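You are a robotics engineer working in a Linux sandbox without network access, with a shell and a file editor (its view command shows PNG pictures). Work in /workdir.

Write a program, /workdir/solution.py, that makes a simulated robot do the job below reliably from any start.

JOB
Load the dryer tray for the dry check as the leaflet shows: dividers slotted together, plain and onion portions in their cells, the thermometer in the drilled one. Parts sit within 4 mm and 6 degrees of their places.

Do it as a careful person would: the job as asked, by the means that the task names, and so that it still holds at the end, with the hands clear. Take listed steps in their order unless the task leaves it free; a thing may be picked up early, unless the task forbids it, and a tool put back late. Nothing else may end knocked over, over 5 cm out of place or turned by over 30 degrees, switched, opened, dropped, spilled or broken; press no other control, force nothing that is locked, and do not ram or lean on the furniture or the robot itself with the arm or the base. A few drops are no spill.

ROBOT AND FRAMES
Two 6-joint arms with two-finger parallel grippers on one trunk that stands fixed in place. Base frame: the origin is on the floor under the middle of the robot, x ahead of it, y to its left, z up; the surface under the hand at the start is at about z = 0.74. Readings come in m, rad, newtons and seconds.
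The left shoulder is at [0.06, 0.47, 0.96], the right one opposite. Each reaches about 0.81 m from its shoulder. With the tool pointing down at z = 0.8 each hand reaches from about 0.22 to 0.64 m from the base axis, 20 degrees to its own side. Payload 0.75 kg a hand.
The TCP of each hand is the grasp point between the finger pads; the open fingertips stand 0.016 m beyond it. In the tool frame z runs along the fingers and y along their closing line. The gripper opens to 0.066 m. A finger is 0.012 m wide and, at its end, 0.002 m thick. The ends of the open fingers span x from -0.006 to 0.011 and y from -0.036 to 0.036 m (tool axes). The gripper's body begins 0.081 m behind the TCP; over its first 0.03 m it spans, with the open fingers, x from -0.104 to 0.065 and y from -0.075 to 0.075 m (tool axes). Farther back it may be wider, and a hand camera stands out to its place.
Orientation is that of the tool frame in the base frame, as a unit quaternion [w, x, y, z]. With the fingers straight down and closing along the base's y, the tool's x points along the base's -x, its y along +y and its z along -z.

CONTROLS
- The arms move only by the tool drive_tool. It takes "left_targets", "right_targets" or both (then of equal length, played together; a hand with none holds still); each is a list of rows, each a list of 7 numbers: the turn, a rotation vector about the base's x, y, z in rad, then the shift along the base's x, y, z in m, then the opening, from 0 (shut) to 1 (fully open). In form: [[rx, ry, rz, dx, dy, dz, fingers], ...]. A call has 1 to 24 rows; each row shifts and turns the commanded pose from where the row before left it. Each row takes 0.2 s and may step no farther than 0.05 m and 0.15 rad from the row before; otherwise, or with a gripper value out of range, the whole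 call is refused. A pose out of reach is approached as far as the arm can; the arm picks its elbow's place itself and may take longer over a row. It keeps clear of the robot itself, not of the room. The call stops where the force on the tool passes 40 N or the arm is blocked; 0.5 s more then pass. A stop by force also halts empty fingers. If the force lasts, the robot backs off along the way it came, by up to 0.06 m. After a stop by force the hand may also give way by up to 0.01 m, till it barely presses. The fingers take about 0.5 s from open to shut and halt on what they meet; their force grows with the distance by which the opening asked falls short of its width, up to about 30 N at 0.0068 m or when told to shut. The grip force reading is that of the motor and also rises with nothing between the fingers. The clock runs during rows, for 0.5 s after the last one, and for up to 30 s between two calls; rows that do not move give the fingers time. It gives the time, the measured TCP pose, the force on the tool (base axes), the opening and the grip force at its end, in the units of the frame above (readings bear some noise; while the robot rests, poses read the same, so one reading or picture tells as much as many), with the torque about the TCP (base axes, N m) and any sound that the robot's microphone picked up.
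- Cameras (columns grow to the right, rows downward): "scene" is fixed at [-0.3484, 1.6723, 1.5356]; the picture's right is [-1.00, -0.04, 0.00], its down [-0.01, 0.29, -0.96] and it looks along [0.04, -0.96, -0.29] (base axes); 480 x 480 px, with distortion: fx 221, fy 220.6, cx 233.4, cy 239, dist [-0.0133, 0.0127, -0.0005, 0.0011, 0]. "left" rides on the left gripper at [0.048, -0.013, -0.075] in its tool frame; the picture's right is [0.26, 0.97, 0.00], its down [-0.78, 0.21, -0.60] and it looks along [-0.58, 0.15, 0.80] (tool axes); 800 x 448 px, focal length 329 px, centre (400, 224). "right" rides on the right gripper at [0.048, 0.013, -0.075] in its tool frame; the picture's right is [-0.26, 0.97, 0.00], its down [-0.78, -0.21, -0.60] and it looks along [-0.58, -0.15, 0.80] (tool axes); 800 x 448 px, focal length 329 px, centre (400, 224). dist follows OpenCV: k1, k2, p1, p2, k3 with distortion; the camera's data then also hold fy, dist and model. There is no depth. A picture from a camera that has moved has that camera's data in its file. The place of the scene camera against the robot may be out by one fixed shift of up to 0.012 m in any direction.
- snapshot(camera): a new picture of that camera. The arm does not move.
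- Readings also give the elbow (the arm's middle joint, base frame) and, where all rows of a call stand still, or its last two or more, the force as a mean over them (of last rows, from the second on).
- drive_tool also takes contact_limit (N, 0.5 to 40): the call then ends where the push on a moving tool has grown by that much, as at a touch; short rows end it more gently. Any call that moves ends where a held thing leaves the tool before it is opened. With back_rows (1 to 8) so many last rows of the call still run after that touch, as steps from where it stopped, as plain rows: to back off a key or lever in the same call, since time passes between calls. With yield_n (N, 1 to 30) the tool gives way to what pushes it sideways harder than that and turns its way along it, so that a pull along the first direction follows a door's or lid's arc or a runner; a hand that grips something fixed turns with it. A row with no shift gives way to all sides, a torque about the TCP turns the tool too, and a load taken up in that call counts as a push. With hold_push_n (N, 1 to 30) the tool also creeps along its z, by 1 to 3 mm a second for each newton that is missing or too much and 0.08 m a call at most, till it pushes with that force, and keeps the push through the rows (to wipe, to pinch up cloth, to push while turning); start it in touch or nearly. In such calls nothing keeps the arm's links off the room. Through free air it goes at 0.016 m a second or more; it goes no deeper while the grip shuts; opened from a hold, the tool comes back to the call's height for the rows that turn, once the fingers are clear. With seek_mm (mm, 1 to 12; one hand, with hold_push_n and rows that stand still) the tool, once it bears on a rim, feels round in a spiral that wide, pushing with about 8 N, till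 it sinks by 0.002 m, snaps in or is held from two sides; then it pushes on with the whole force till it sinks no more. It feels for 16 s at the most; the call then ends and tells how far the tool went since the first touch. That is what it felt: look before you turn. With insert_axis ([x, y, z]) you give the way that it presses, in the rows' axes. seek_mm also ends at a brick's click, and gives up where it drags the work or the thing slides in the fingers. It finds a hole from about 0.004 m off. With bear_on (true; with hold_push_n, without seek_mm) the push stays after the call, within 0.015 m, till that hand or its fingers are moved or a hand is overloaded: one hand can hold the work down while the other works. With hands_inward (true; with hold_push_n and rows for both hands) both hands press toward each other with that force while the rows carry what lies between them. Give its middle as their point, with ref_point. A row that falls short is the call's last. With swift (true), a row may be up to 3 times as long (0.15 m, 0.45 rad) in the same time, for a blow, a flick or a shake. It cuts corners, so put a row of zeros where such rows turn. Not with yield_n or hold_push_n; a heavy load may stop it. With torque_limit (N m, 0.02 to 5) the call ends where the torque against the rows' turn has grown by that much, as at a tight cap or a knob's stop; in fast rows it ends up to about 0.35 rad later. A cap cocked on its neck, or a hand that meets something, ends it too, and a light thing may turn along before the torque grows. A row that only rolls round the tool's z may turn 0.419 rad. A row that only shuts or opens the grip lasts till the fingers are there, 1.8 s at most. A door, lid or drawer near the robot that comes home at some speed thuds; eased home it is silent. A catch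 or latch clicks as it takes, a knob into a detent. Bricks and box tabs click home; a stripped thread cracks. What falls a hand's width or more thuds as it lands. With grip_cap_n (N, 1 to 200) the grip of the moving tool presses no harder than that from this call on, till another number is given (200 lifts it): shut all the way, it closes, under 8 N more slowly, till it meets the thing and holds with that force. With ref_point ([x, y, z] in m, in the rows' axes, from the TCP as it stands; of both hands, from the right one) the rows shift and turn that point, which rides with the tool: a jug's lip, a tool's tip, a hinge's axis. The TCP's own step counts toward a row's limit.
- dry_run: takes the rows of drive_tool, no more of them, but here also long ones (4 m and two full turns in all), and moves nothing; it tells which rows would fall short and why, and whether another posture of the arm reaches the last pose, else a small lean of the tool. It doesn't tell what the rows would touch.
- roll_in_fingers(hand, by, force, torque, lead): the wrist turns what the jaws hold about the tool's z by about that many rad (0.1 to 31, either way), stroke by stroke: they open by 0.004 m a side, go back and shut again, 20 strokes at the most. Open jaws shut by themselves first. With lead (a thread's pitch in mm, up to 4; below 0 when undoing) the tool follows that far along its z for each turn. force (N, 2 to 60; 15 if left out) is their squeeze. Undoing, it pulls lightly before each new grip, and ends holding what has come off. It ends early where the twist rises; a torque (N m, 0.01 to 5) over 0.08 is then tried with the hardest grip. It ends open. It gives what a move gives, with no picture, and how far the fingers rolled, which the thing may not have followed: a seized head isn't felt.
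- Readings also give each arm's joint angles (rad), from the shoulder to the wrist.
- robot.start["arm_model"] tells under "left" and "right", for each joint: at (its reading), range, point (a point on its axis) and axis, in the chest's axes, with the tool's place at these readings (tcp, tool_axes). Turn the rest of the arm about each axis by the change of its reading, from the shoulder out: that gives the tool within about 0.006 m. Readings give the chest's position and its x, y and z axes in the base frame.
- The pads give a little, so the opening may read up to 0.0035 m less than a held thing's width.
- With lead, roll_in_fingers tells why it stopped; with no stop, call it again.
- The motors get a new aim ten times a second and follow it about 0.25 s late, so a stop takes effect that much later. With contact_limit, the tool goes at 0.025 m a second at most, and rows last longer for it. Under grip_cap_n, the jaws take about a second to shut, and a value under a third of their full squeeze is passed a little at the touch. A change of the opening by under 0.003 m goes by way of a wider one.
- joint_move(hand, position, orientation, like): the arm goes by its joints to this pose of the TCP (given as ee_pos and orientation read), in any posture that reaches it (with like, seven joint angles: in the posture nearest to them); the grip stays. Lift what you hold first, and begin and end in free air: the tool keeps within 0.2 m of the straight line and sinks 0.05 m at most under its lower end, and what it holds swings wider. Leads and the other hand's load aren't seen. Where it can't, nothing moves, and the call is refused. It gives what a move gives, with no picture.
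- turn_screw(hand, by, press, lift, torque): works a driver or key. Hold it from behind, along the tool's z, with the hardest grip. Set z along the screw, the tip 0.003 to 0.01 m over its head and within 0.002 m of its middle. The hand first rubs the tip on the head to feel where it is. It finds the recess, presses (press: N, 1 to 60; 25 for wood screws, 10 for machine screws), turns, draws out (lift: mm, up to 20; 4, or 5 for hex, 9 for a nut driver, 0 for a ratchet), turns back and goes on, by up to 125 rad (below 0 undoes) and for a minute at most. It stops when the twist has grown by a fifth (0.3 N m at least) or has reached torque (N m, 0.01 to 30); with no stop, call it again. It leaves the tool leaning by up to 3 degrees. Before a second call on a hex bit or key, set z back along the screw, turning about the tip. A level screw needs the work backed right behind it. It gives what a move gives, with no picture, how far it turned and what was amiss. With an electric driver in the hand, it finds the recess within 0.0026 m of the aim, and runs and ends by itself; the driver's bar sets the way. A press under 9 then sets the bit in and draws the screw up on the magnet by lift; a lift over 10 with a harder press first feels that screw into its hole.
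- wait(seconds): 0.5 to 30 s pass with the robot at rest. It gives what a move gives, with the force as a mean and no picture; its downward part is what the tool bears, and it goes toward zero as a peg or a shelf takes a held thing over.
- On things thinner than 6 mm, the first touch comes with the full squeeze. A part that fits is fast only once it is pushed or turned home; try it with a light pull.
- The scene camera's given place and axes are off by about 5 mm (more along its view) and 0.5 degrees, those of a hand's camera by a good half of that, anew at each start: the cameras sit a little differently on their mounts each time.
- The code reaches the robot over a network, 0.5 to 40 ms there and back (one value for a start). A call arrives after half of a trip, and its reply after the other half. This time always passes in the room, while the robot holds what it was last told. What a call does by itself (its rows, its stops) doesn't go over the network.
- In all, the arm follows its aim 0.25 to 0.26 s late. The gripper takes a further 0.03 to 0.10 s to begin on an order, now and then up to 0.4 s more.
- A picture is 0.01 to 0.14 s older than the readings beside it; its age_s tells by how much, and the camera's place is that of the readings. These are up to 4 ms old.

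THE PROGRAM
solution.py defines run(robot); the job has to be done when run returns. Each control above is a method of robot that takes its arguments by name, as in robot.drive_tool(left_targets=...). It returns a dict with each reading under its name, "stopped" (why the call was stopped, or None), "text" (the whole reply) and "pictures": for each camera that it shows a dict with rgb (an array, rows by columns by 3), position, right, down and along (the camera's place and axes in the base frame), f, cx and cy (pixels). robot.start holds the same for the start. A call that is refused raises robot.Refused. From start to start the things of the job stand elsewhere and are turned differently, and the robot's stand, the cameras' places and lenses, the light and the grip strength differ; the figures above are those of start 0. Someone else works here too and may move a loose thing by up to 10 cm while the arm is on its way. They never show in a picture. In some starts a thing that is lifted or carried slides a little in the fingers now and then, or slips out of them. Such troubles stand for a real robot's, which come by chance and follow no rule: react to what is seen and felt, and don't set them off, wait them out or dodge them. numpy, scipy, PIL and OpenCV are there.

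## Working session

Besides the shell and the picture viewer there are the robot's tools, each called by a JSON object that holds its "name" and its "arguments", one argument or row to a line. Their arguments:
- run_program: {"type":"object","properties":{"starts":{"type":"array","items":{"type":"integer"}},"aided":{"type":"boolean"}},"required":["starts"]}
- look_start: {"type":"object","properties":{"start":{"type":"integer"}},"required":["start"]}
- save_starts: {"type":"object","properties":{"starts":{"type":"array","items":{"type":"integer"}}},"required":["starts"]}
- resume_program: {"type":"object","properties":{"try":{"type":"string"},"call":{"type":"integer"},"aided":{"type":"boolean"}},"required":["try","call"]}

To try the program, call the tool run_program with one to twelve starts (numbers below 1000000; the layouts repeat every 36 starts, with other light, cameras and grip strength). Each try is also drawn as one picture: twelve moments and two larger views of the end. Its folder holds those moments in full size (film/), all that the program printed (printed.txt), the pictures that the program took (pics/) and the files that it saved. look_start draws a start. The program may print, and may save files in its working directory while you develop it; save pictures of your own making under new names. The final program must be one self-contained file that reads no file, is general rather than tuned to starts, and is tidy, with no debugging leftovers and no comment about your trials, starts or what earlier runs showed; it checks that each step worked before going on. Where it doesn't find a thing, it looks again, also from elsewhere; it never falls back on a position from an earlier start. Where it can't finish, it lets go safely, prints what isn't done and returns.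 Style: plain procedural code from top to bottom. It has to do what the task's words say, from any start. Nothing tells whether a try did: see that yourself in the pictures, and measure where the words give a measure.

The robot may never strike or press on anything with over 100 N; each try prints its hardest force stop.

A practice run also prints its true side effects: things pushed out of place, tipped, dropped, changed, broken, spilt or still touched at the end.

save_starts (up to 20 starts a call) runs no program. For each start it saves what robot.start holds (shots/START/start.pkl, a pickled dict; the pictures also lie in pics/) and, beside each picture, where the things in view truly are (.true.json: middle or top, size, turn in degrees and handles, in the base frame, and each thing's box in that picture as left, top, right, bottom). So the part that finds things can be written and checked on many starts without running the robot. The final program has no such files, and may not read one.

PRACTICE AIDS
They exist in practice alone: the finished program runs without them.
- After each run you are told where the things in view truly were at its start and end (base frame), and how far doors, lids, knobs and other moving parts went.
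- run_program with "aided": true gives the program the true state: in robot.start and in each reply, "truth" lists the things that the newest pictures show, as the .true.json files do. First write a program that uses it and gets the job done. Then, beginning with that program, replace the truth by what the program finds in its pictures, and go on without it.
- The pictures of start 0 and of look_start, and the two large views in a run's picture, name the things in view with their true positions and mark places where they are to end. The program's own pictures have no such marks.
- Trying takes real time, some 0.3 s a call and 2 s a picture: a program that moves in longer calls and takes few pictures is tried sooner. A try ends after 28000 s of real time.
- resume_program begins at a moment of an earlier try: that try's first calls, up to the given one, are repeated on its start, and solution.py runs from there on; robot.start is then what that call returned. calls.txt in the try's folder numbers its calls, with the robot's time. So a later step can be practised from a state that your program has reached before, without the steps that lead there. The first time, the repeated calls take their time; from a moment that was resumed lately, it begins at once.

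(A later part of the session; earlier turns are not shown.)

```bash
cd /workdir && cat src/k_job.py src/m_run.py
```

```text
# ------------------------------------------------------------------ loading the tray

def cells(*spots):
    """Places for portions in the tray's frame, whose x runs to the robot's right and whose y away from it."""
    return [shift(column * PITCH, row * 0.0468, 0.0035) for column, row in spots]


STEPS = {"long": [shift(z=0.0005)],
         "cross": [flat(x, 0, 0.0005, np.pi / 2) for x in NOTCHES[[2, 1, 3, 0]]],
         "plain": cells((-1, 1), (-1, -1), (-2, 1), (-2, -1)),
         "onion": cells((0, 1), (0, -1), (1, 1), (1, -1), (2, 1)),
         "drilled": cells((2, -1))}
AIMED = {"long": 0.0018, "cross": 0.0026, "plain": 0.002, "onion": 0.002, "drilled": 0.002}
ACCEPTED, ALLOWED = 0.0031, 0.0034
PORTIONS = ("plain", "onion", "drilled")
NEAREST_TRAY, EASY, HARD, MOST_HANDLING = 0.44, 3.0, 5.0, 6
HOLE_PLAY, HOLE_LEVER, MOST_LEAN = 0.0009, 0.0212, np.radians(5.1)


def lies_at(thing, pose, tolerance=None):
    """Whether a thing lies at a pose, either way round."""
    local, tolerance = inverse(pose) @ thing.pose, tolerance or thing.tolerance
    angle = np.arccos(min(abs(local[0, 0]), 1))
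    return (np.linalg.norm(local[:3, 3]) < tolerance and local[2, 2] > 0.995
            and angle < tolerance / (0.15 if thing.name == "long" else 0.04))


def open_places(w, sort):
    """The places for a sort of thing that are not filled, and the things of that sort that are in none."""
    goals = [w.tray.pose @ place for place in STEPS[sort]]
    things = [thing for thing in w.things if thing.sort == sort]
    return ([goal for goal in goals if not any(lies_at(thing, goal) for thing in things)],
            [thing for thing in things if not any(lies_at(thing, goal) for goal in goals)])


def next_step(w):
    """The sort of thing in the leaflet's first step that is not done."""
    return next((sort for sort in STEPS if open_places(w, sort)[0]), None)


def free_way(w, direction):
    """How far the tray can slide toward the robot (-1) or away from it (1), and the thing that stops it."""
    stops, half = [(np.inf, None)], w.tray.kind.size / 2
    for thing in w.things[2:]:
        along, across, _ = body_points(thing, inverse(w.tray.pose) @ thing.pose).T
        if not thing.in_tray and max(along.min(), -along.max()) < half[0] + 0.006 and across.mean() * direction > 0:
            stops.append(((across * direction).min() - half[1] - 0.02, thing))
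    return min(stops, key=lambda stop: stop[0])


def slide_tray(w, goal):
    w.subject = w.tray
    plan = plan_move(w, w.tray, w.tray.pose, goal)
    if plan is None:
        raise Trouble("the tray's rim is out of reach")
    slide(w, plan)


def free_spots(w, thing, near=None):
    """Level spots where a thing can be put: the nearest to a point first or, without one, beside the tray's way."""
    if thing.name == "long":
        return [w.tray.pose @ shift(0, y, 0.0005) for y in (-0.04, -0.06)]
    around = obstacles(surroundings(w) + boxes_of(other for other in w.things[1:] if other is not thing))
    spots, full_turn = [], 2 * np.pi if thing.name == "thermometer" else np.pi
    for x, y, yaw in itertools.product(np.arange(-0.15, 0.16, 0.025), np.arange(-0.545, 0.55, 0.025),
                                       np.arange(0, full_turn, np.pi / 4)):
        pose = resting(w, thing.name, *(w.board.pose[:2, 3] + (x, y)), yaw)
        level = pose[2, 2] > 0.9999
        if thing.name == "thermometer":
            pose = pose @ frame(thing.pose[:3, :3], (0, 0, dial_height(np.arccos(thing.pose[2, 2])) - STEM_END))
        points = body_points(thing, pose)
        aside = near is not None or np.abs(points[:, 1] - w.tray.pose[1, 3]).min() > 0.275
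        if level and aside and clearance(around, points) > 0.015:
            spots.append(pose)
    return sorted(spots, key=lambda pose: np.linalg.norm(pose[:2, 3] - (thing.pose[:2, 3] if near is None else near)))


def move_on(w, thing, spots, leads_on=lambda spot: True):
    """Carry a thing to the first of these spots that it can be taken to and that leads on. Returns whether one does."""
    if thing.handled > MOST_HANDLING or not plan_move(w, thing, thing.pose):
        return False
    for limit, spot in itertools.product((EASY, 25), spots[:60]):
        plan = plan_move(w, thing, thing.pose, spot, limit)
        if plan and leads_on(spot):
            w.subject = thing
            carry(w, plan, w.tray if over_tray(w, *spot[:2, 3]) else w.board)
            return True
    return False


def put_aside(w, thing):
    if not move_on(w, thing, free_spots(w, thing)):
        raise Trouble(f"the {thing.name} is in the way")


def load(w, plan):
    """Take a thing to its place in the tray. A cross divider goes by the notch that the long one has there."""
    thing = w.subject = plan.thing
    long = next(other for other in w.things if other.name == "long")
    if thing.in_tray and abs(thing.pose[2, 3] - plan.end[2, 3]) < 0.002 and lies_at(thing, plan.end, 0.015):
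        start = inverse(w.tray.pose) @ thing.pose
        slide(w, plan)
        for other in w.things:
            if thing is long and other.name == "cross" and other.in_tray:
                moved = long.pose @ inverse(w.tray.pose @ start) @ other.pose
                other.pose = resting(w, "cross", *moved[:2, 3], yaw_of(moved))
                other.inspected, other.tolerance = False, ROUGHLY
    elif thing.name == "cross":
        level = w.tray.pose @ about(2, np.pi * (long.pose[:3, 0] @ w.tray.pose[:3, 0] < 0)) @ STEPS["long"][0]
        plan.end = long.pose @ inverse(level) @ plan.end
        carry(w, plan, long)
    else:
        carry(w, plan, w.tray)


def allow_for_notches(w):
    """Bring the measured places of dividers that are slotted together within the play of their notches."""
    long, offsets = the(w, "long"), []
    for thing, notch in itertools.product(w.things, NOTCHES):
        if thing.name == "cross" and long and lies_at(thing, long.pose @ flat(notch, 0, 0, np.pi / 2), ROUGHLY):
            along, across, _ = place_of(inverse(long.pose), thing.pose[:3, 3])
            thing.pose = shift(*long.pose[:3, 1] * (np.clip(across, -0.0012, 0.0012) - across)) @ thing.pose
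            offsets.append(along - notch)
    if len(offsets) > 1:
        long.pose = long.pose @ shift(np.mean(offsets) - np.clip(np.mean(offsets), -0.0008, 0.0008))


def set_tolerances(w):
    """What was set down since the last measuring has to lie close to its place. Once portions lie between the
    dividers, there is no room to grip the cross ones, and they are shifted by way of the long one."""
    filled = any(thing.name == "portion" and thing.in_tray for thing in w.things)
    for thing in w.things:
        if filled and thing.name == "cross":
            thing.tolerance = 0.0045
        elif thing.sort in AIMED:
            fresh = thing.tolerance == ROUGHLY and (thing.name == "portion" or not filled)
            thing.tolerance = min(AIMED[thing.sort] + 0.0003 * thing.handled, ACCEPTED) if fresh else ALLOWED
    long = the(w, "long")
    close = [any(lies_at(thing, w.tray.pose @ place, ACCEPTED) for place in STEPS[thing.name])
             for thing in w.things if thing.name in STEPS]
    if filled and long and long.handled < MOST_HANDLING and not all(close):
        long.tolerance = 0.001


def inspect(w):
    """Measure all that lies in the tray."""
    w.subject = None
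    views = survey(w, 0)
    for arm in w.arms.values():
        views += look_at(w, arm, (w.tray.pose[0, 3] - 0.03, 0.03 * arm.side, TRAY_FLOOR + 0.02), 0, 0.4, 0.19)
    for thing in w.things:
        if thing.name in COUNTS and thing.in_tray and not thing.inspected and not well_shown(views, thing):
            views += look_around(w, thing.pose[:3, 3])
    take_stock(w, views)
    allow_for_notches(w)
    set_tolerances(w)
    for thing in w.things:
        thing.inspected = True
    note(w, "inspect", views)


def bring_nearer(w, things, goal):
    """Put one of the things where a hand can take it on to the goal, or turn one that no hand can grip."""
    empty = [cell for sort in PORTIONS if things[0].name == "portion" for cell in open_places(w, sort)[0]]
    for thing in things:
        if move_on(w, thing, empty + free_spots(w, thing), lambda spot: plan_move(w, thing, spot, goal)):
            return
    for thing in things:
        push = thing.name == "portion" and not thing.in_tray and plan_push(w, thing)
        if push:
            w.subject = thing
            push_round(w, push)
            return
    w.subject = min(things, key=lambda thing: thing.seen)
    raise Trouble(f"no {things[0].sort} one can be brought to its place")


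def advance(w, sort):
    """Bring one thing to its place or, failing that, do something that makes it possible."""
    goals, things = open_places(w, sort)
    if not things:
        w.subject = min((thing for thing in w.things if thing.name == "portion"), key=lambda thing: thing.sighting)
        raise Trouble(f"no {sort} one is left")
    strays = [thing for thing in things if thing.in_tray]
    goal = goals[0]
    if strays:
        things = strays[:1]
        goal = next((goal for goal in goals if lies_at(things[0], goal, 0.03)), goal)
    plans = [plan_move(w, thing, thing.pose, goal) for thing in things]
    plan = min(filter(None, plans), key=lambda plan: plan.cost - 10 * plan.thing.pose[0, 3], default=None)
    gap, blocker = free_way(w, -1)
    wanted = w.tray.pose[0, 3] - NEAREST_TRAY
    note(w, "plan", sort, plan, gap, wanted)
    cost = plan.cost if plan else np.inf
    if cost > (HARD if w.returns else EASY) and min(gap, wanted) > 0.02:
        slide_tray(w, shift(-min(gap, wanted)) @ w.tray.pose)
    elif cost > HARD and gap < -0.005 and blocker.sort == sort and free_way(w, 1)[0] > 0.005 - gap:
        slide_tray(w, shift(0.005 - gap) @ w.tray.pose)
    elif cost > HARD and wanted > 0.02 and blocker.name == "portion" and move_on(w, blocker, free_spots(w, blocker)):
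        return
    elif plan:
        load(w, plan)
    elif not (wanted > 0.02 and move_on(w, blocker, free_spots(w, blocker))):
        bring_nearer(w, things, goal)


def see_standing(w, drilled, thing):
    """Look at a thermometer that was put in the hole from all round. Returns whether it stands there."""
    seat = shift(*place_of(drilled.pose, (0, 0, SEATED)))
    if thing is None or np.linalg.norm(thing.pose[:3, 3] - seat[:3, 3]) > 0.03:
        return False
    views = look_around(w, seat[:3, 3], 1.0, 0.17)
    refit(w, views, drilled, STILL)
    thing.pose = seat = shift(*place_of(drilled.pose, (0, 0, SEATED)))
    refit(w, views, thing, STANDING)
    note(w, "found", thing, step_between(seat, thing.pose))
    return thing.seen > 0.28


def upright(drilled, thing):
    """Whether the thermometer is fully down and leans little, going by its axis and by its dial's place."""
    offset = thing.pose[:3, 3] - drilled.pose[:3, 3]
    leans = np.arccos(min(thing.pose[2, 2], 1)), (np.linalg.norm(offset[:2]) - HOLE_PLAY) / HOLE_LEVER
    return offset[2] < SEATED + 0.002 and np.mean(leans) < MOST_LEAN


def seat_again(w, drilled, thing):
    plan = plan_entry(w, thing, drilled)
    lean = np.cross(plan.end[:3, 2], thing.pose[:3, 2])
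    thing.pose = nudged(plan.end, np.r_[thing.pose[:3, 3] - plan.end[:3, 3], lean])
    touch(w, drilled)
    carry(w, plan, drilled)


def stand_thermometer(w):
    """Bring the thermometer a step nearer to standing upright in the drilled portion, or see that it does."""
    drilled, thing, w.subject = the(w, "drilled"), the(w, "thermometer"), None
    if see_standing(w, drilled, thing):
        w.finished = upright(drilled, thing)
        if not w.finished:
            seat_again(w, drilled, thing)
        return
    thing = seek_thermometer(w)
    offer, entry = plan_offer(w, thing, thing.pose), plan_entry(w, thing, drilled)
    note(w, "offer", offer and offer.cost, entry and entry.cost)
    if offer:
        touch(w, drilled)
        carry(w, offer, drilled, entry)
    elif not move_on(w, thing, free_spots(w, thing, (w.tray.pose[0, 3] - 0.18, np.clip(thing.pose[1, 3], 0, 0.35))),
                     lambda spot: plan_offer(w, thing, spot)):
        raise Trouble("the thermometer is out of reach")


def recover(w):
    """After a trouble: let go, and find the thing again that was being handled."""
    withdraw(w)
    thing, w.subject, w.troubled, w.finished = w.subject, None, False, False
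    if thing is None or thing.name == "thermometer":
        return
    if thing is w.tray:
        w.surveys += 1
        views = survey(w, w.surveys)
        refit(w, views, w.tray, LYING, (0.015, 0.008, 0.004, 0.002, 0.001))
        if w.tray.seen < 0.45:
            move_to(w, w.tray, find_tray(w, views).pose)
            refit(w, views, w.tray, LYING, (0.015, 0.008, 0.004, 0.002, 0.001))
        take_stock(w, views)
    else:
        find_again(w, thing)


# ------------------------------------------------------------------ the job

MOST_STEPS, MOST_TROUBLES, MOST_ALIKE = 200, 25, 8


def get_bearings(w):
    """Survey the table, calibrate the arms, and find the things."""
    views = survey(w, w.surveys)
    w.surveys += 1
    calibrate(w, views)
    take_stock(w, views)
    w.home = w.tray.pose
    find_again(w)
    find_thermometer(w, odd_spots(w, views, 3))


def tray_astray(w):
    """Whether the tray stands off the place where it was found; the more tries, the more is let pass."""
    corners = CORNERS * w.tray.kind.size
    return np.abs(place_of(w.tray.pose, corners) - place_of(w.home, corners))[:, :2].max() > 0.001 * (1 + w.returns)


def return_tray(w):
    gap, blocker = free_way(w, 1)
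    if blocker and gap + 0.015 < w.home[0, 3] - w.tray.pose[0, 3]:
        put_aside(w, blocker)
    else:
        w.returns += 1
        slide_tray(w, w.home)


def work(w):
    """Do the next thing that the job needs."""
    if w.troubled:
        return recover(w)
    if w.home is None:
        return get_bearings(w)
    if missing(w):
        return find_again(w)
    sort = next_step(w)
    unchecked = {thing.name for thing in w.things if thing.name in COUNTS and thing.in_tray and not thing.inspected}
    if unchecked and sort is None or unchecked - {"portion"} and sort not in COUNTS:
        return inspect(w)
    if sort:
        return advance(w, sort)
    if tray_astray(w):
        return return_tray(w)
    return stand_thermometer(w)


def left_undone(w):
    if w.home is None:
        return ["everything, as the tray was not found"]
    undone = [f"{len(open_places(w, sort)[0])} {sort} {'divider' if sort in COUNTS else 'portion'}(s) not in place"
              for sort in STEPS if open_places(w, sort)[0]]
    if tray_astray(w):
        undone.append("the tray not back in its place")
    return undone + ["the thermometer not seen standing upright in its hole"]


def run(robot):
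    if RESUME:  # dev
        robot.start = _pickle.load(open(RESUME.rsplit("/", 1)[0] + "/log.pkl", "rb"))[0][2]  # dev
    w = SimpleNamespace(robot=robot, arms={hand: new_arm(hand, robot.start) for hand in HANDS}, things=[], home=None,
                        subject=None, surveys=0, returns=0, troubled=False, finished=False)
    if RESUME:  # dev
        w = resume(robot, RESUME)  # dev
    troubles = []
    for _ in range(MOST_STEPS):
        checkpoint(w)  # dev
        try:
            work(w)
        except (Trouble, robot.Refused) as trouble:
            print("Trouble:", trouble)
            note(w, "TROUBLE", str(trouble))
            w.troubled = True
            troubles.append(str(trouble))
        if w.finished or len(troubles) >= MOST_TROUBLES or max(map(troubles.count, troubles), default=0) >= MOST_ALIKE:
            break
    try:
        withdraw(w)
        if not w.finished and w.home is not None and tray_astray(w):
            return_tray(w)
        park_others(w, [])
        go_to(w, {hand: shift(y=-0.28 * arm.side, z=0.04) @ parking(arm) for hand, arm in w.arms.items()})
    except (Trouble, robot.Refused) as trouble:
        print("The hands are not parked:", trouble)
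    print("The tray is loaded." if w.finished else "Not done: " + "; ".join(left_undone(w)) + ".")
```

```bash
cd /workdir && cat src/a_base.py src/b_arm.py src/c_things.py
```

```text
"""Load the dryer tray: dividers, portions and thermometer, in the leaflet's order."""
import itertools
from types import SimpleNamespace

import cv2
import numpy as np
from scipy.spatial.transform import Rotation

HANDS = ("left", "right")
UP = np.array([0.0, 0.0, 1.0])


class Trouble(Exception):
    """A step has failed."""


# ------------------------------------------------------------------ geometry

def turn(vector):
    return Rotation.from_rotvec(vector).as_matrix()


def turn_of(matrix):
    return Rotation.from_matrix(matrix).as_rotvec()


def frame(rotation, position):
    pose = np.eye(4)
    pose[:3, :3], pose[:3, 3] = rotation, position
    return pose


def shift(x=0.0, y=0.0, z=0.0):
    return frame(np.eye(3), (x, y, z))


def about(axis, angle):
    """A turn about the x (0), y (1) or z (2) axis, as a pose."""
    pose, i, j = np.eye(4), (axis + 1) % 3, (axis + 2) % 3
    pose[i, i] = pose[j, j] = np.cos(angle)
    pose[j, i], pose[i, j] = np.sin(angle), -np.sin(angle)
    return pose


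def flat(x, y, z, yaw):
    return shift(x, y, z) @ about(2, yaw)


def yaw_of(pose):
    return np.arctan2(pose[1, 0], pose[0, 0])


def inverse(pose):
    return frame(pose[:3, :3].T, -pose[:3, :3].T @ pose[:3, 3])


def place_of(pose, points):
    return np.asarray(points) @ pose[:3, :3].T + pose[:3, 3]


def nudged(pose, step):
    """The pose after a shift and a turn about its own origin, both in outer axes."""
    return frame(turn(step[3:]) @ pose[:3, :3], pose[:3, 3] + step[:3])


def step_between(a, b):
    return np.r_[b[:3, 3] - a[:3, 3], turn_of(b[:3, :3] @ a[:3, :3].T)]


def unit(vector):
    return vector / np.linalg.norm(vector, axis=-1, keepdims=True)


# ------------------------------------------------------------------ the arms

SHOULDER = (0.06, 0.47, 0.96)
ELBOW_OFFSET, UPPER_ARM, FOREARM, HAND_LENGTH = 0.0595, 0.3, 0.3, 0.2
JOINT_LOW = np.array([-2.0, -1.0, 0.5, -2.2, 0.25, -2.95])
JOINT_HIGH = np.array([2.0, 1.21, 2.6, 2.2, 2.1, 2.95])
STIFFNESS = np.array([43.0, 133.0, 227.0, 25.0, 85.0, 14.0])
STRETCHED_ELBOW, FULL_OPENING = 0.92, 0.066


def new_arm(name, start):
    """An arm's state. Offsets, base and mount are refined from its camera's pictures."""
    side = 1 if name == "left" else -1
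    arm = SimpleNamespace(name=name, side=side, offsets=np.zeros(6), fingers=1.0,
                          base=shift(SHOULDER[0], side * SHOULDER[1], SHOULDER[2]),
                          play=np.zeros(6), keenness=1.0)
    arm.given_base = arm.base.copy()
    read_arm(arm, start)
    picture = start["pictures"][name]
    axes = np.array([picture["right"], picture["down"], picture["along"]]).T
    arm.mount = inverse(tool_pose(arm)) @ frame(turn(turn_of(axes)), picture["position"])
    arm.given_mount = arm.mount.copy()
    arm.focal, arm.centre = picture["f"], np.array([picture["cx"], picture["cy"]]) - 0.5
    return arm


def chain(side, base, q):
    """The tool's pose, and each joint's axis and a point on it."""
    pose, axes, points = base, [], []
    links = (None, None, shift(ELBOW_OFFSET, 0, UPPER_ARM), shift(0, 0, FOREARM), None, None)
    for angle, axis, link in zip(q, (2, 1, 1, 2, 1, 2), links):
        sign = -side if axis == 2 else 1
        pose = (pose if link is None else pose @ link) @ about(axis, sign * angle)
        axes.append(sign * pose[:3, axis])
        points.append(pose[:3, 3])
    return pose @ shift(0, 0, HAND_LENGTH), np.array(axes), np.array(points)


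def tool_pose(arm, q=None):
    """Where the tool truly is at these joint readings."""
    return chain(arm.side, arm.base, (arm.q if q is None else q) + arm.offsets)[0]


def joints_for(arm, poses):
    """The joint readings that put the tool at a pose (or at each of many), or as near as the arm stretches."""
    local = np.moveaxis(inverse(arm.base) @ poses, (-2, -1), (0, 1))
    x, y, z = local[:3, 3] - HAND_LENGTH * local[:3, 2]
    chord, out = np.hypot(ELBOW_OFFSET, UPPER_ARM), np.hypot(x, y)
    crank, heading = np.arctan2(ELBOW_OFFSET, UPPER_ARM), np.arctan2(y, x)
    bend = np.arccos(np.clip((out**2 + z**2 - chord**2 - FOREARM**2) / (2 * chord * FOREARM), -1, 1))
    shoulder = np.arctan2(out, z) - crank - np.arctan2(FOREARM * np.sin(bend), chord + FOREARM * np.cos(bend))
    pitch = shoulder + bend + crank
    ahead = np.cos(heading) * local[0] + np.sin(heading) * local[1]
    across = np.cos(heading) * local[1] - np.sin(heading) * local[0]
    under, along = np.cos(pitch) * ahead - np.sin(pitch) * local[2], np.sin(pitch) * ahead + np.cos(pitch) * local[2]
    return np.stack([-arm.side * heading, shoulder, bend + crank, -arm.side * np.arctan2(across[2], under[2]),
                     np.arccos(np.clip(along[2], -1, 1)), -arm.side * np.arctan2(along[1], -along[0])],
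                    axis=-1) - arm.offsets


def joint_margin(arm, poses):
    """How far the joints stay from their limits at a pose (or at each of many); below zero it is out of reach."""
    q = joints_for(arm, poses)
    return np.minimum(q - JOINT_LOW, JOINT_HIGH - q).min(axis=-1)


def read_arm(arm, reply):
    q = np.delete(reply[arm.name + "_joint angles"], 2)
    pose, axes, points = chain(arm.side, arm.given_base, q)
    levers = np.cross(axes, pose[:3, 3] - points).T
    miss = reply[arm.name + "_ee_pos"] - pose[:3, 3]
    arm.q = q + levers.T @ np.linalg.solve(levers @ levers.T + 0.05 * np.eye(3), miss)
    arm.width = reply[arm.name + "_grip_width"]
    arm.force = np.array(reply[arm.name + "_force"])
    arm.torques = np.r_[np.cross(axes[:3], points[4] - points[:3]) @ arm.force,
                        axes[3:] @ reply[arm.name + "_ft_torque"]]


def half_play(q):
    """Half of the stretch over which friction holds each joint while its command moves."""
    stretch = UPPER_ARM * np.sin(q[1] + 0.2) + FOREARM * np.sin(q[1] + q[2])
    return np.array([0.0028, 0.0085 + 0.023 * stretch, 0.0068, 0.002, 0.0033, 0.0038])


def sag(q):
    """How far the joints rest from their commands, friction apart."""
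    return np.array([0, 0.018 + half_play(q)[1], -0.017, 0, 0.002, 0])


def commands_along(arm, path, relax):
    """Joint commands that make the joints follow the path: each reversal first takes up the play.
    With `relax`, a joint that pauses stops pulling against its friction."""
    play, last = np.clip(arm.play, -1, 1), arm.q
    commands = [last + arm.play * half_play(last) - sag(last)]
    for q in path:
        moving = np.abs(q - last) > 0.0009
        way = np.sign(q - last)
        play = np.where(moving, way * np.maximum(way * play, arm.keenness), play * (not relax))
        if len(commands) == 1 and len(path) > 1 and np.abs(play - arm.play).max() > 0.5:
            commands.append(last + play * half_play(last) - sag(last))
        last = np.where(moving, q, last)
        commands.append(last + play * half_play(last) - sag(last))
    return commands, play


def by_turns(w, paths):
    """What is left of the paths, in stairs on which a stretched arm moves its shoulder and its elbow by turns."""
    now = np.array([w.arms[hand].q for hand in paths])
    points = np.stack(list(paths.values()), axis=1)
    points, stairs = [now, *points[np.abs(points - now).sum(axis=(1, 2)).argmin():]], []
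        if min(a[:, 2].min(), b[:, 2].min()) > STRETCHED_ELBOW:
            stairs.append(b)
            continue
        steps = np.linspace(a, b, 2 + int(np.abs(b - a)[:, 2].max() / 0.025))
        for low, high in zip(steps, steps[1:]):
            corner = high.copy()
            corner[:, 1:3] = np.minimum(low, high)[:, 1:3]
            stairs += [corner, corner, high, high]
    return dict(zip(paths, np.stack(stairs, axis=1)))


def rows_for(arm, commands, fingers):
    poses = [chain(arm.side, arm.given_base, q)[0] for q in commands]
    steps = [step_between(a, b) for a, b in zip(poses, poses[1:])]
    return [[*map(float, step[3:]), *map(float, step[:3]), float(fingers)] for step in steps]


def split_long(rows):
    """Cut rows that step too far into equal parts, for all hands alike."""
    count = max(map(len, rows.values()))
    rows = {hand: [[0.0] * 6 + r[0][6:]] * (count - len(r)) + r for hand, r in rows.items()}
    result = {hand: [] for hand in rows}
    for i in range(count):
        parts = 1 + int(max(max(np.linalg.norm(r[i][:3]) / 0.149, np.linalg.norm(r[i][3:6]) / 0.049)
                            for r in rows.values()))
        for hand, r in rows.items():
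            result[hand] += [[value / parts for value in r[i][:6]] + r[i][6:]] * parts
    return result


def drive(w, rows, **options):
    """Play rows of any number and read the arms. A call that is stopped is a trouble."""
    for first in range(0, max(map(len, rows.values())), 24):
        reply = w.robot.drive_tool(**{hand + "_targets": r[first:first + 24] for hand, r in rows.items()}, **options)
        for arm in w.arms.values():
            read_arm(arm, reply)
        if reply["stopped"]:
            for arm in (w.arms[hand] for hand in rows):
                arm.play = np.clip(([0, 0.8, 0.2, 0, 0, 0] - arm.torques) / STIFFNESS / half_play(arm.q), -1, 1)
            raise Trouble("a move was stopped: " + reply["stopped"])


def follow(w, paths, rest=1, touching=False, relax=False):
    """Drive the hands along joint paths of equal length; what a touching hand falls short by stays as a push.

    In a stretched arm the friction of shoulder and elbow together can read as a force that stops the call.
    """
    plans = {hand: commands_along(w.arms[hand], path, relax) for hand, path in paths.items()}
    try:
        drive(w, split_long({hand: rows_for(w.arms[hand], commands + commands[-1:] * rest, w.arms[hand].fingers)
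                             for hand, (commands, _) in plans.items()}))
    except Trouble as stop:
        if relax or "force" not in str(stop) or all(w.arms[hand].q[2] > STRETCHED_ELBOW for hand in paths):
            raise
        note(w, "by turns", str(stop)[:60], [w.arms[hand].q[1:3].round(2).tolist() for hand in paths])
        return follow(w, by_turns(w, paths), rest, touching, relax=True)
    for hand, (_, play) in plans.items():
        arm = w.arms[hand]
        short = paths[hand][-1] - arm.q
        blocked = touching & (np.abs(short) > 0.004)
        arm.play = play + blocked * short / half_play(arm.q)


def without_reversal(arm, q):
    """Joints near q that spare the shoulder a small reversal, whose play would spoil a fine move."""
    back = arm.q[1] - q[1]
    if not 0 < back * np.clip(arm.play[1], -1, 1) < 0.012:
        return q
    pose, axes, points = chain(arm.side, arm.base, q + arm.offsets)
    effect = (np.c_[np.cross(axes, pose[:3, 3] - points), axes] * [1, 1, 0.3, 0.1, 0.1, 0.1]).T
    others = np.linalg.lstsq(np.delete(effect, 1, axis=1), -back * effect[:, 1], rcond=None)[0]
    return q + np.insert(others, 1, back)


def line(w, goals, pace=0.03, rest=1, touching=False):
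    """Move the tools in straight lines to their goals, by `pace` metres a row."""
    starts = {hand: tool_pose(w.arms[hand]) for hand in goals}
    steps = {hand: step_between(starts[hand], goal) for hand, goal in goals.items()}
    count = 1 + int(max(max(np.linalg.norm(s[:3]), np.linalg.norm(s[3:]) / 4) for s in steps.values()) / pace)
    paths = {}
    for hand in goals:
        arm = w.arms[hand]
        path = joints_for(arm, np.array([nudged(starts[hand], steps[hand] * (i + 1) / count) for i in range(count)]))
        path = np.unwrap([arm.q, *path], axis=0)[1:]
        path = np.clip(path, JOINT_LOW - 0.1, JOINT_HIGH + [0.1, 0.01, 0.1, 0.1, 0.1, 0.1])
        paths[hand] = [without_reversal(arm, q) for q in path] if pace < 0.015 else path
    follow(w, paths, rest, touching)


def miss_of(w, goals):
    return max((goal[:3, 3] - tool_pose(w.arms[hand])[:3, 3] for hand, goal in goals.items()), key=np.linalg.norm)


def raised(goals, height):
    return {hand: shift(z=height) @ goal for hand, goal in goals.items()}


def settle(w, goals, tolerance=0.0009, touching=False, axes=2):
    """Move to the goals slowly, and again while the tools stand beside them; after an overshoot, less keenly."""
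    arms, before = [w.arms[hand] for hand in goals], np.zeros(axes)
    try:
        for _ in range(6):
            line(w, goals, 0.008, touching=touching)
            miss = miss_of(w, goals)[:axes]
            if np.abs(miss).max() < tolerance:
                break
            for arm in arms:
                arm.keenness *= 0.6 if miss @ before < 0 else 1
            before = miss
    finally:
        for arm in arms:
            arm.keenness = 1.0


def travel(w, goals, arch=0.04, pace=0.04):
    """Move the tools in arches through free air; the wrists turn as their joints allow."""
    ends = {hand: joints_for(w.arms[hand], goal) for hand, goal in goals.items()}
    starts = {hand: tool_pose(w.arms[hand]) for hand in goals}
    count = 1 + int(max(max(np.linalg.norm(goals[hand][:3, 3] - starts[hand][:3, 3]),
                            np.abs(ends[hand] - w.arms[hand].q).max() / 3) for hand in goals) / pace)
    paths = {hand: [] for hand in goals}
    for (hand, goal), i in itertools.product(goals.items(), range(count)):
        arm, part = w.arms[hand], (i + 1) / count
        q = arm.q + part * (ends[hand] - arm.q)
        pose = tool_pose(arm, q)
        pose[:3, 3] = starts[hand][:3, 3] + part * (goal[:3, 3] - starts[hand][:3, 3])
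        pose[2, 3] += min(arch, 0.02 * (i + 1), 0.02 * (count - 1 - i))
        paths[hand].append(joints_for(arm, pose) if joint_margin(arm, pose) > -0.02 else q)
    follow(w, paths, rest=2)


def set_fingers(w, hands, width):
    for hand in hands:
        w.arms[hand].fingers = min(width / FULL_OPENING, 1.0)
    drive(w, {hand: [[0.0] * 6 + [w.arms[hand].fingers]] for hand in hands})


# ------------------------------------------------------------------ the things

TABLE_TOP, BOARD_TOP, TRAY_FLOOR = 0.740, 0.748, 0.751
PITCH, NOTCH = 0.0984, 0.005
NOTCHES = PITCH * np.array([-1.5, -0.5, 0.5, 1.5])


def block(length, width, height, x=0.0, z=0.0, y=0.0):
    """A box as its lowest and highest corner."""
    half = np.array([length, width, height]) / 2
    return np.array([[x, y, z] - half, [x, y, z] + half])


def divider_blocks(length, foot, notches, notched_side):
    """A strip with a foot at each end and notches of half its height."""
    inner = length / 2 - 0.003
    cuts = [-inner] + [x + side * NOTCH / 2 for x in notches for side in (-1, 1)] + [inner]
    return ([block(2 * inner, 0.003, 0.008, z=-0.004 * notched_side)]
            + [block(b - a, 0.003, 0.008, (a + b) / 2, 0.004 * notched_side) for a, b in zip(cuts[::2], cuts[1::2])]
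            + [block(0.003, foot, 0.016, end * (inner + 0.0015)) for end in (-1, 1)])


def kind(size, blocks, colour, ground=None, rounding=0.0, rough=0.0002, spacing=0.008, solids=None):
    """A kind of thing: the rounded blocks that make its outline, its colour, the colour behind its edges,
    their roughness, and the solids that it fills."""
    return SimpleNamespace(size=np.array(size), blocks=blocks, colour=colour, ground=ground, rounding=rounding,
                           rough=rough, spacing=spacing, solids=np.array(blocks if solids is None else solids))


TRAY_SOLIDS = ([block(0.5, 0.19, 0.003, z=-0.009)] + [block(0.52, 0.006, 0.02, y=y) for y in (-0.0985, 0.0985)]
               + [block(0.006, 0.2, 0.02, x=x) for x in (-0.2565, 0.2565)])
KINDS = {
    "board": kind((0.9, 0.375, 0.008), [block(0.9, 0.375, 0.008)], "green", "grey", rough=0.0005),
    "tray": kind((0.52, 0.204, 0.021), [block(0.5168, 0.2006, 0.0001, z=0.0089)], "grey", "green", 0.0012, 0.0005,
                 solids=TRAY_SOLIDS),
    "long": kind((0.498, 0.04, 0.016), divider_blocks(0.498, 0.04, NOTCHES, 1), "blue", spacing=0.0035),
    "cross": kind((0.183, 0.016, 0.016), divider_blocks(0.183, 0.016, [0.0], -1), "blue", spacing=0.0025),
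    "portion": kind((0.09, 0.058, 0.022), [block(0.0803, 0.0484, 0.015, z=0.0005)], "brown", None, 0.0038,
                    0.0008, 0.003, [block(0.088, 0.056, 0.022)]),
    "thermometer": kind((0.03, 0.03, 0.073), [], "steel", solids=[block(0.027, 0.027, 0.009),
                                                                  block(0.003, 0.003, 0.032, z=-0.0205)]),
    "stand": kind((0.044, 0.044, 0.026), [], "dark", solids=[block(0.04, 0.04, 0.006, z=-0.01),
                                                             block(0.019, 0.019, 0.026)]),
    "fingers": kind((0, 0, 0), [], "dark", rough=0.00005),
}
FINGER_EDGES = np.array([[[0.00884, -0.00069, 0.016], [0.01634, 0.01418, -0.02]],
                         [[0.00233, -0.00215, 0.016], [-0.01402, 0.00236, -0.03]]])
FINGER_HULLS = [[(0.0068, 0, 0.017), (0.0068, 0.002, 0.017), (-0.005, 0, 0.017), (0.021, 0.021, -0.038),
                 (0.018, 0, -0.038), (-0.02, 0.001, -0.06), (-0.02, 0.026, -0.06)],
                [(x, y, z) for x, z in ((0.015, -0.035), (0.027, -0.047), (0.03, -0.06), (0, -0.07))
                 for y in (0.001, 0.023)]]
CORNERS = np.array(list(itertools.product((-0.5, 0.5), repeat=3)))


def new_thing(name, pose, hand=None):
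    """A thing's pose is in the base frame or, while a hand holds it, in that hand's tool frame."""
    return SimpleNamespace(name=name, sort=name, kind=KINDS[name], pose=pose, hand=hand, in_tray=False,
                           shown=0, seen=0.0, ends_seen=0.0, sighting=0.0, handled=0, inspected=True, tolerance=0.003)


def the(w, sort):
    return next((thing for thing in w.things if thing.sort == sort), None)


def surroundings(w):
    """The bin and the leaflet that stand behind the board, as boxes with their poses."""
    board = flat(*w.board.pose[:2, 3], TABLE_TOP, yaw_of(w.board.pose) % np.pi - np.pi / 2)
    return [(board, block(0.3, 0.37, 0.16, x=0.38, y=0.07)), (board, block(0.24, 0.43, 0.16, x=0.38, y=0.07)),
            (board, block(0.24, 0.36, 0.28, x=0.38, y=0.07)),
            (board @ shift(0.205, -0.38) @ about(1, np.pi / 6), block(0.2, 0.47, 0.4, x=0.1, z=0.12))]


def move_to(w, thing, pose):
    """Note a thing's new pose; the tray takes its contents along."""
    if thing.name == "tray":
        for other in w.things:
            if other.in_tray:
                other.pose = pose @ inverse(thing.pose) @ other.pose
    thing.pose = pose


def where(w, thing):
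    return thing.pose if thing.hand is None else tool_pose(w.arms[thing.hand]) @ thing.pose


def over_tray(w, x, y):
    return (np.abs(place_of(inverse(w.tray.pose), (x, y, 0))[:2]) < w.tray.kind.size[:2] / 2).all()


def resting(w, name, x, y, yaw):
    """The pose of a thing that lies in the tray, on the board, on the table or aslant across the board's edge."""
    size, board = KINDS[name].size, w.board.pose
    if over_tray(w, x, y):
        return flat(x, y, TRAY_FLOOR + size[2] / 2, yaw)
    beyond = np.abs(place_of(inverse(board), (x, y, 0))[:2]) - w.board.kind.size[:2] / 2
    axis = int(beyond.argmax())
    outward = board[:3, axis] * np.sign(board[:2, axis] @ ((x, y) - board[:2, 3]))
    extent = np.abs(outward @ about(2, yaw)[:3, :2]) @ size[:2] / 2
    if beyond[axis] <= 0:
        return flat(x, y, BOARD_TOP + size[2] / 2, yaw)
    if beyond[axis] >= extent:
        return flat(x, y, TABLE_TOP + size[2] / 2, yaw)
    slope = (BOARD_TOP - TABLE_TOP) / (beyond[axis] + extent)
    return nudged(flat(x, y, TABLE_TOP + slope * extent + size[2] / 2, yaw),
                  np.r_[0, 0, 0, np.cross(UP, outward) * min(slope, 0.25)])
```

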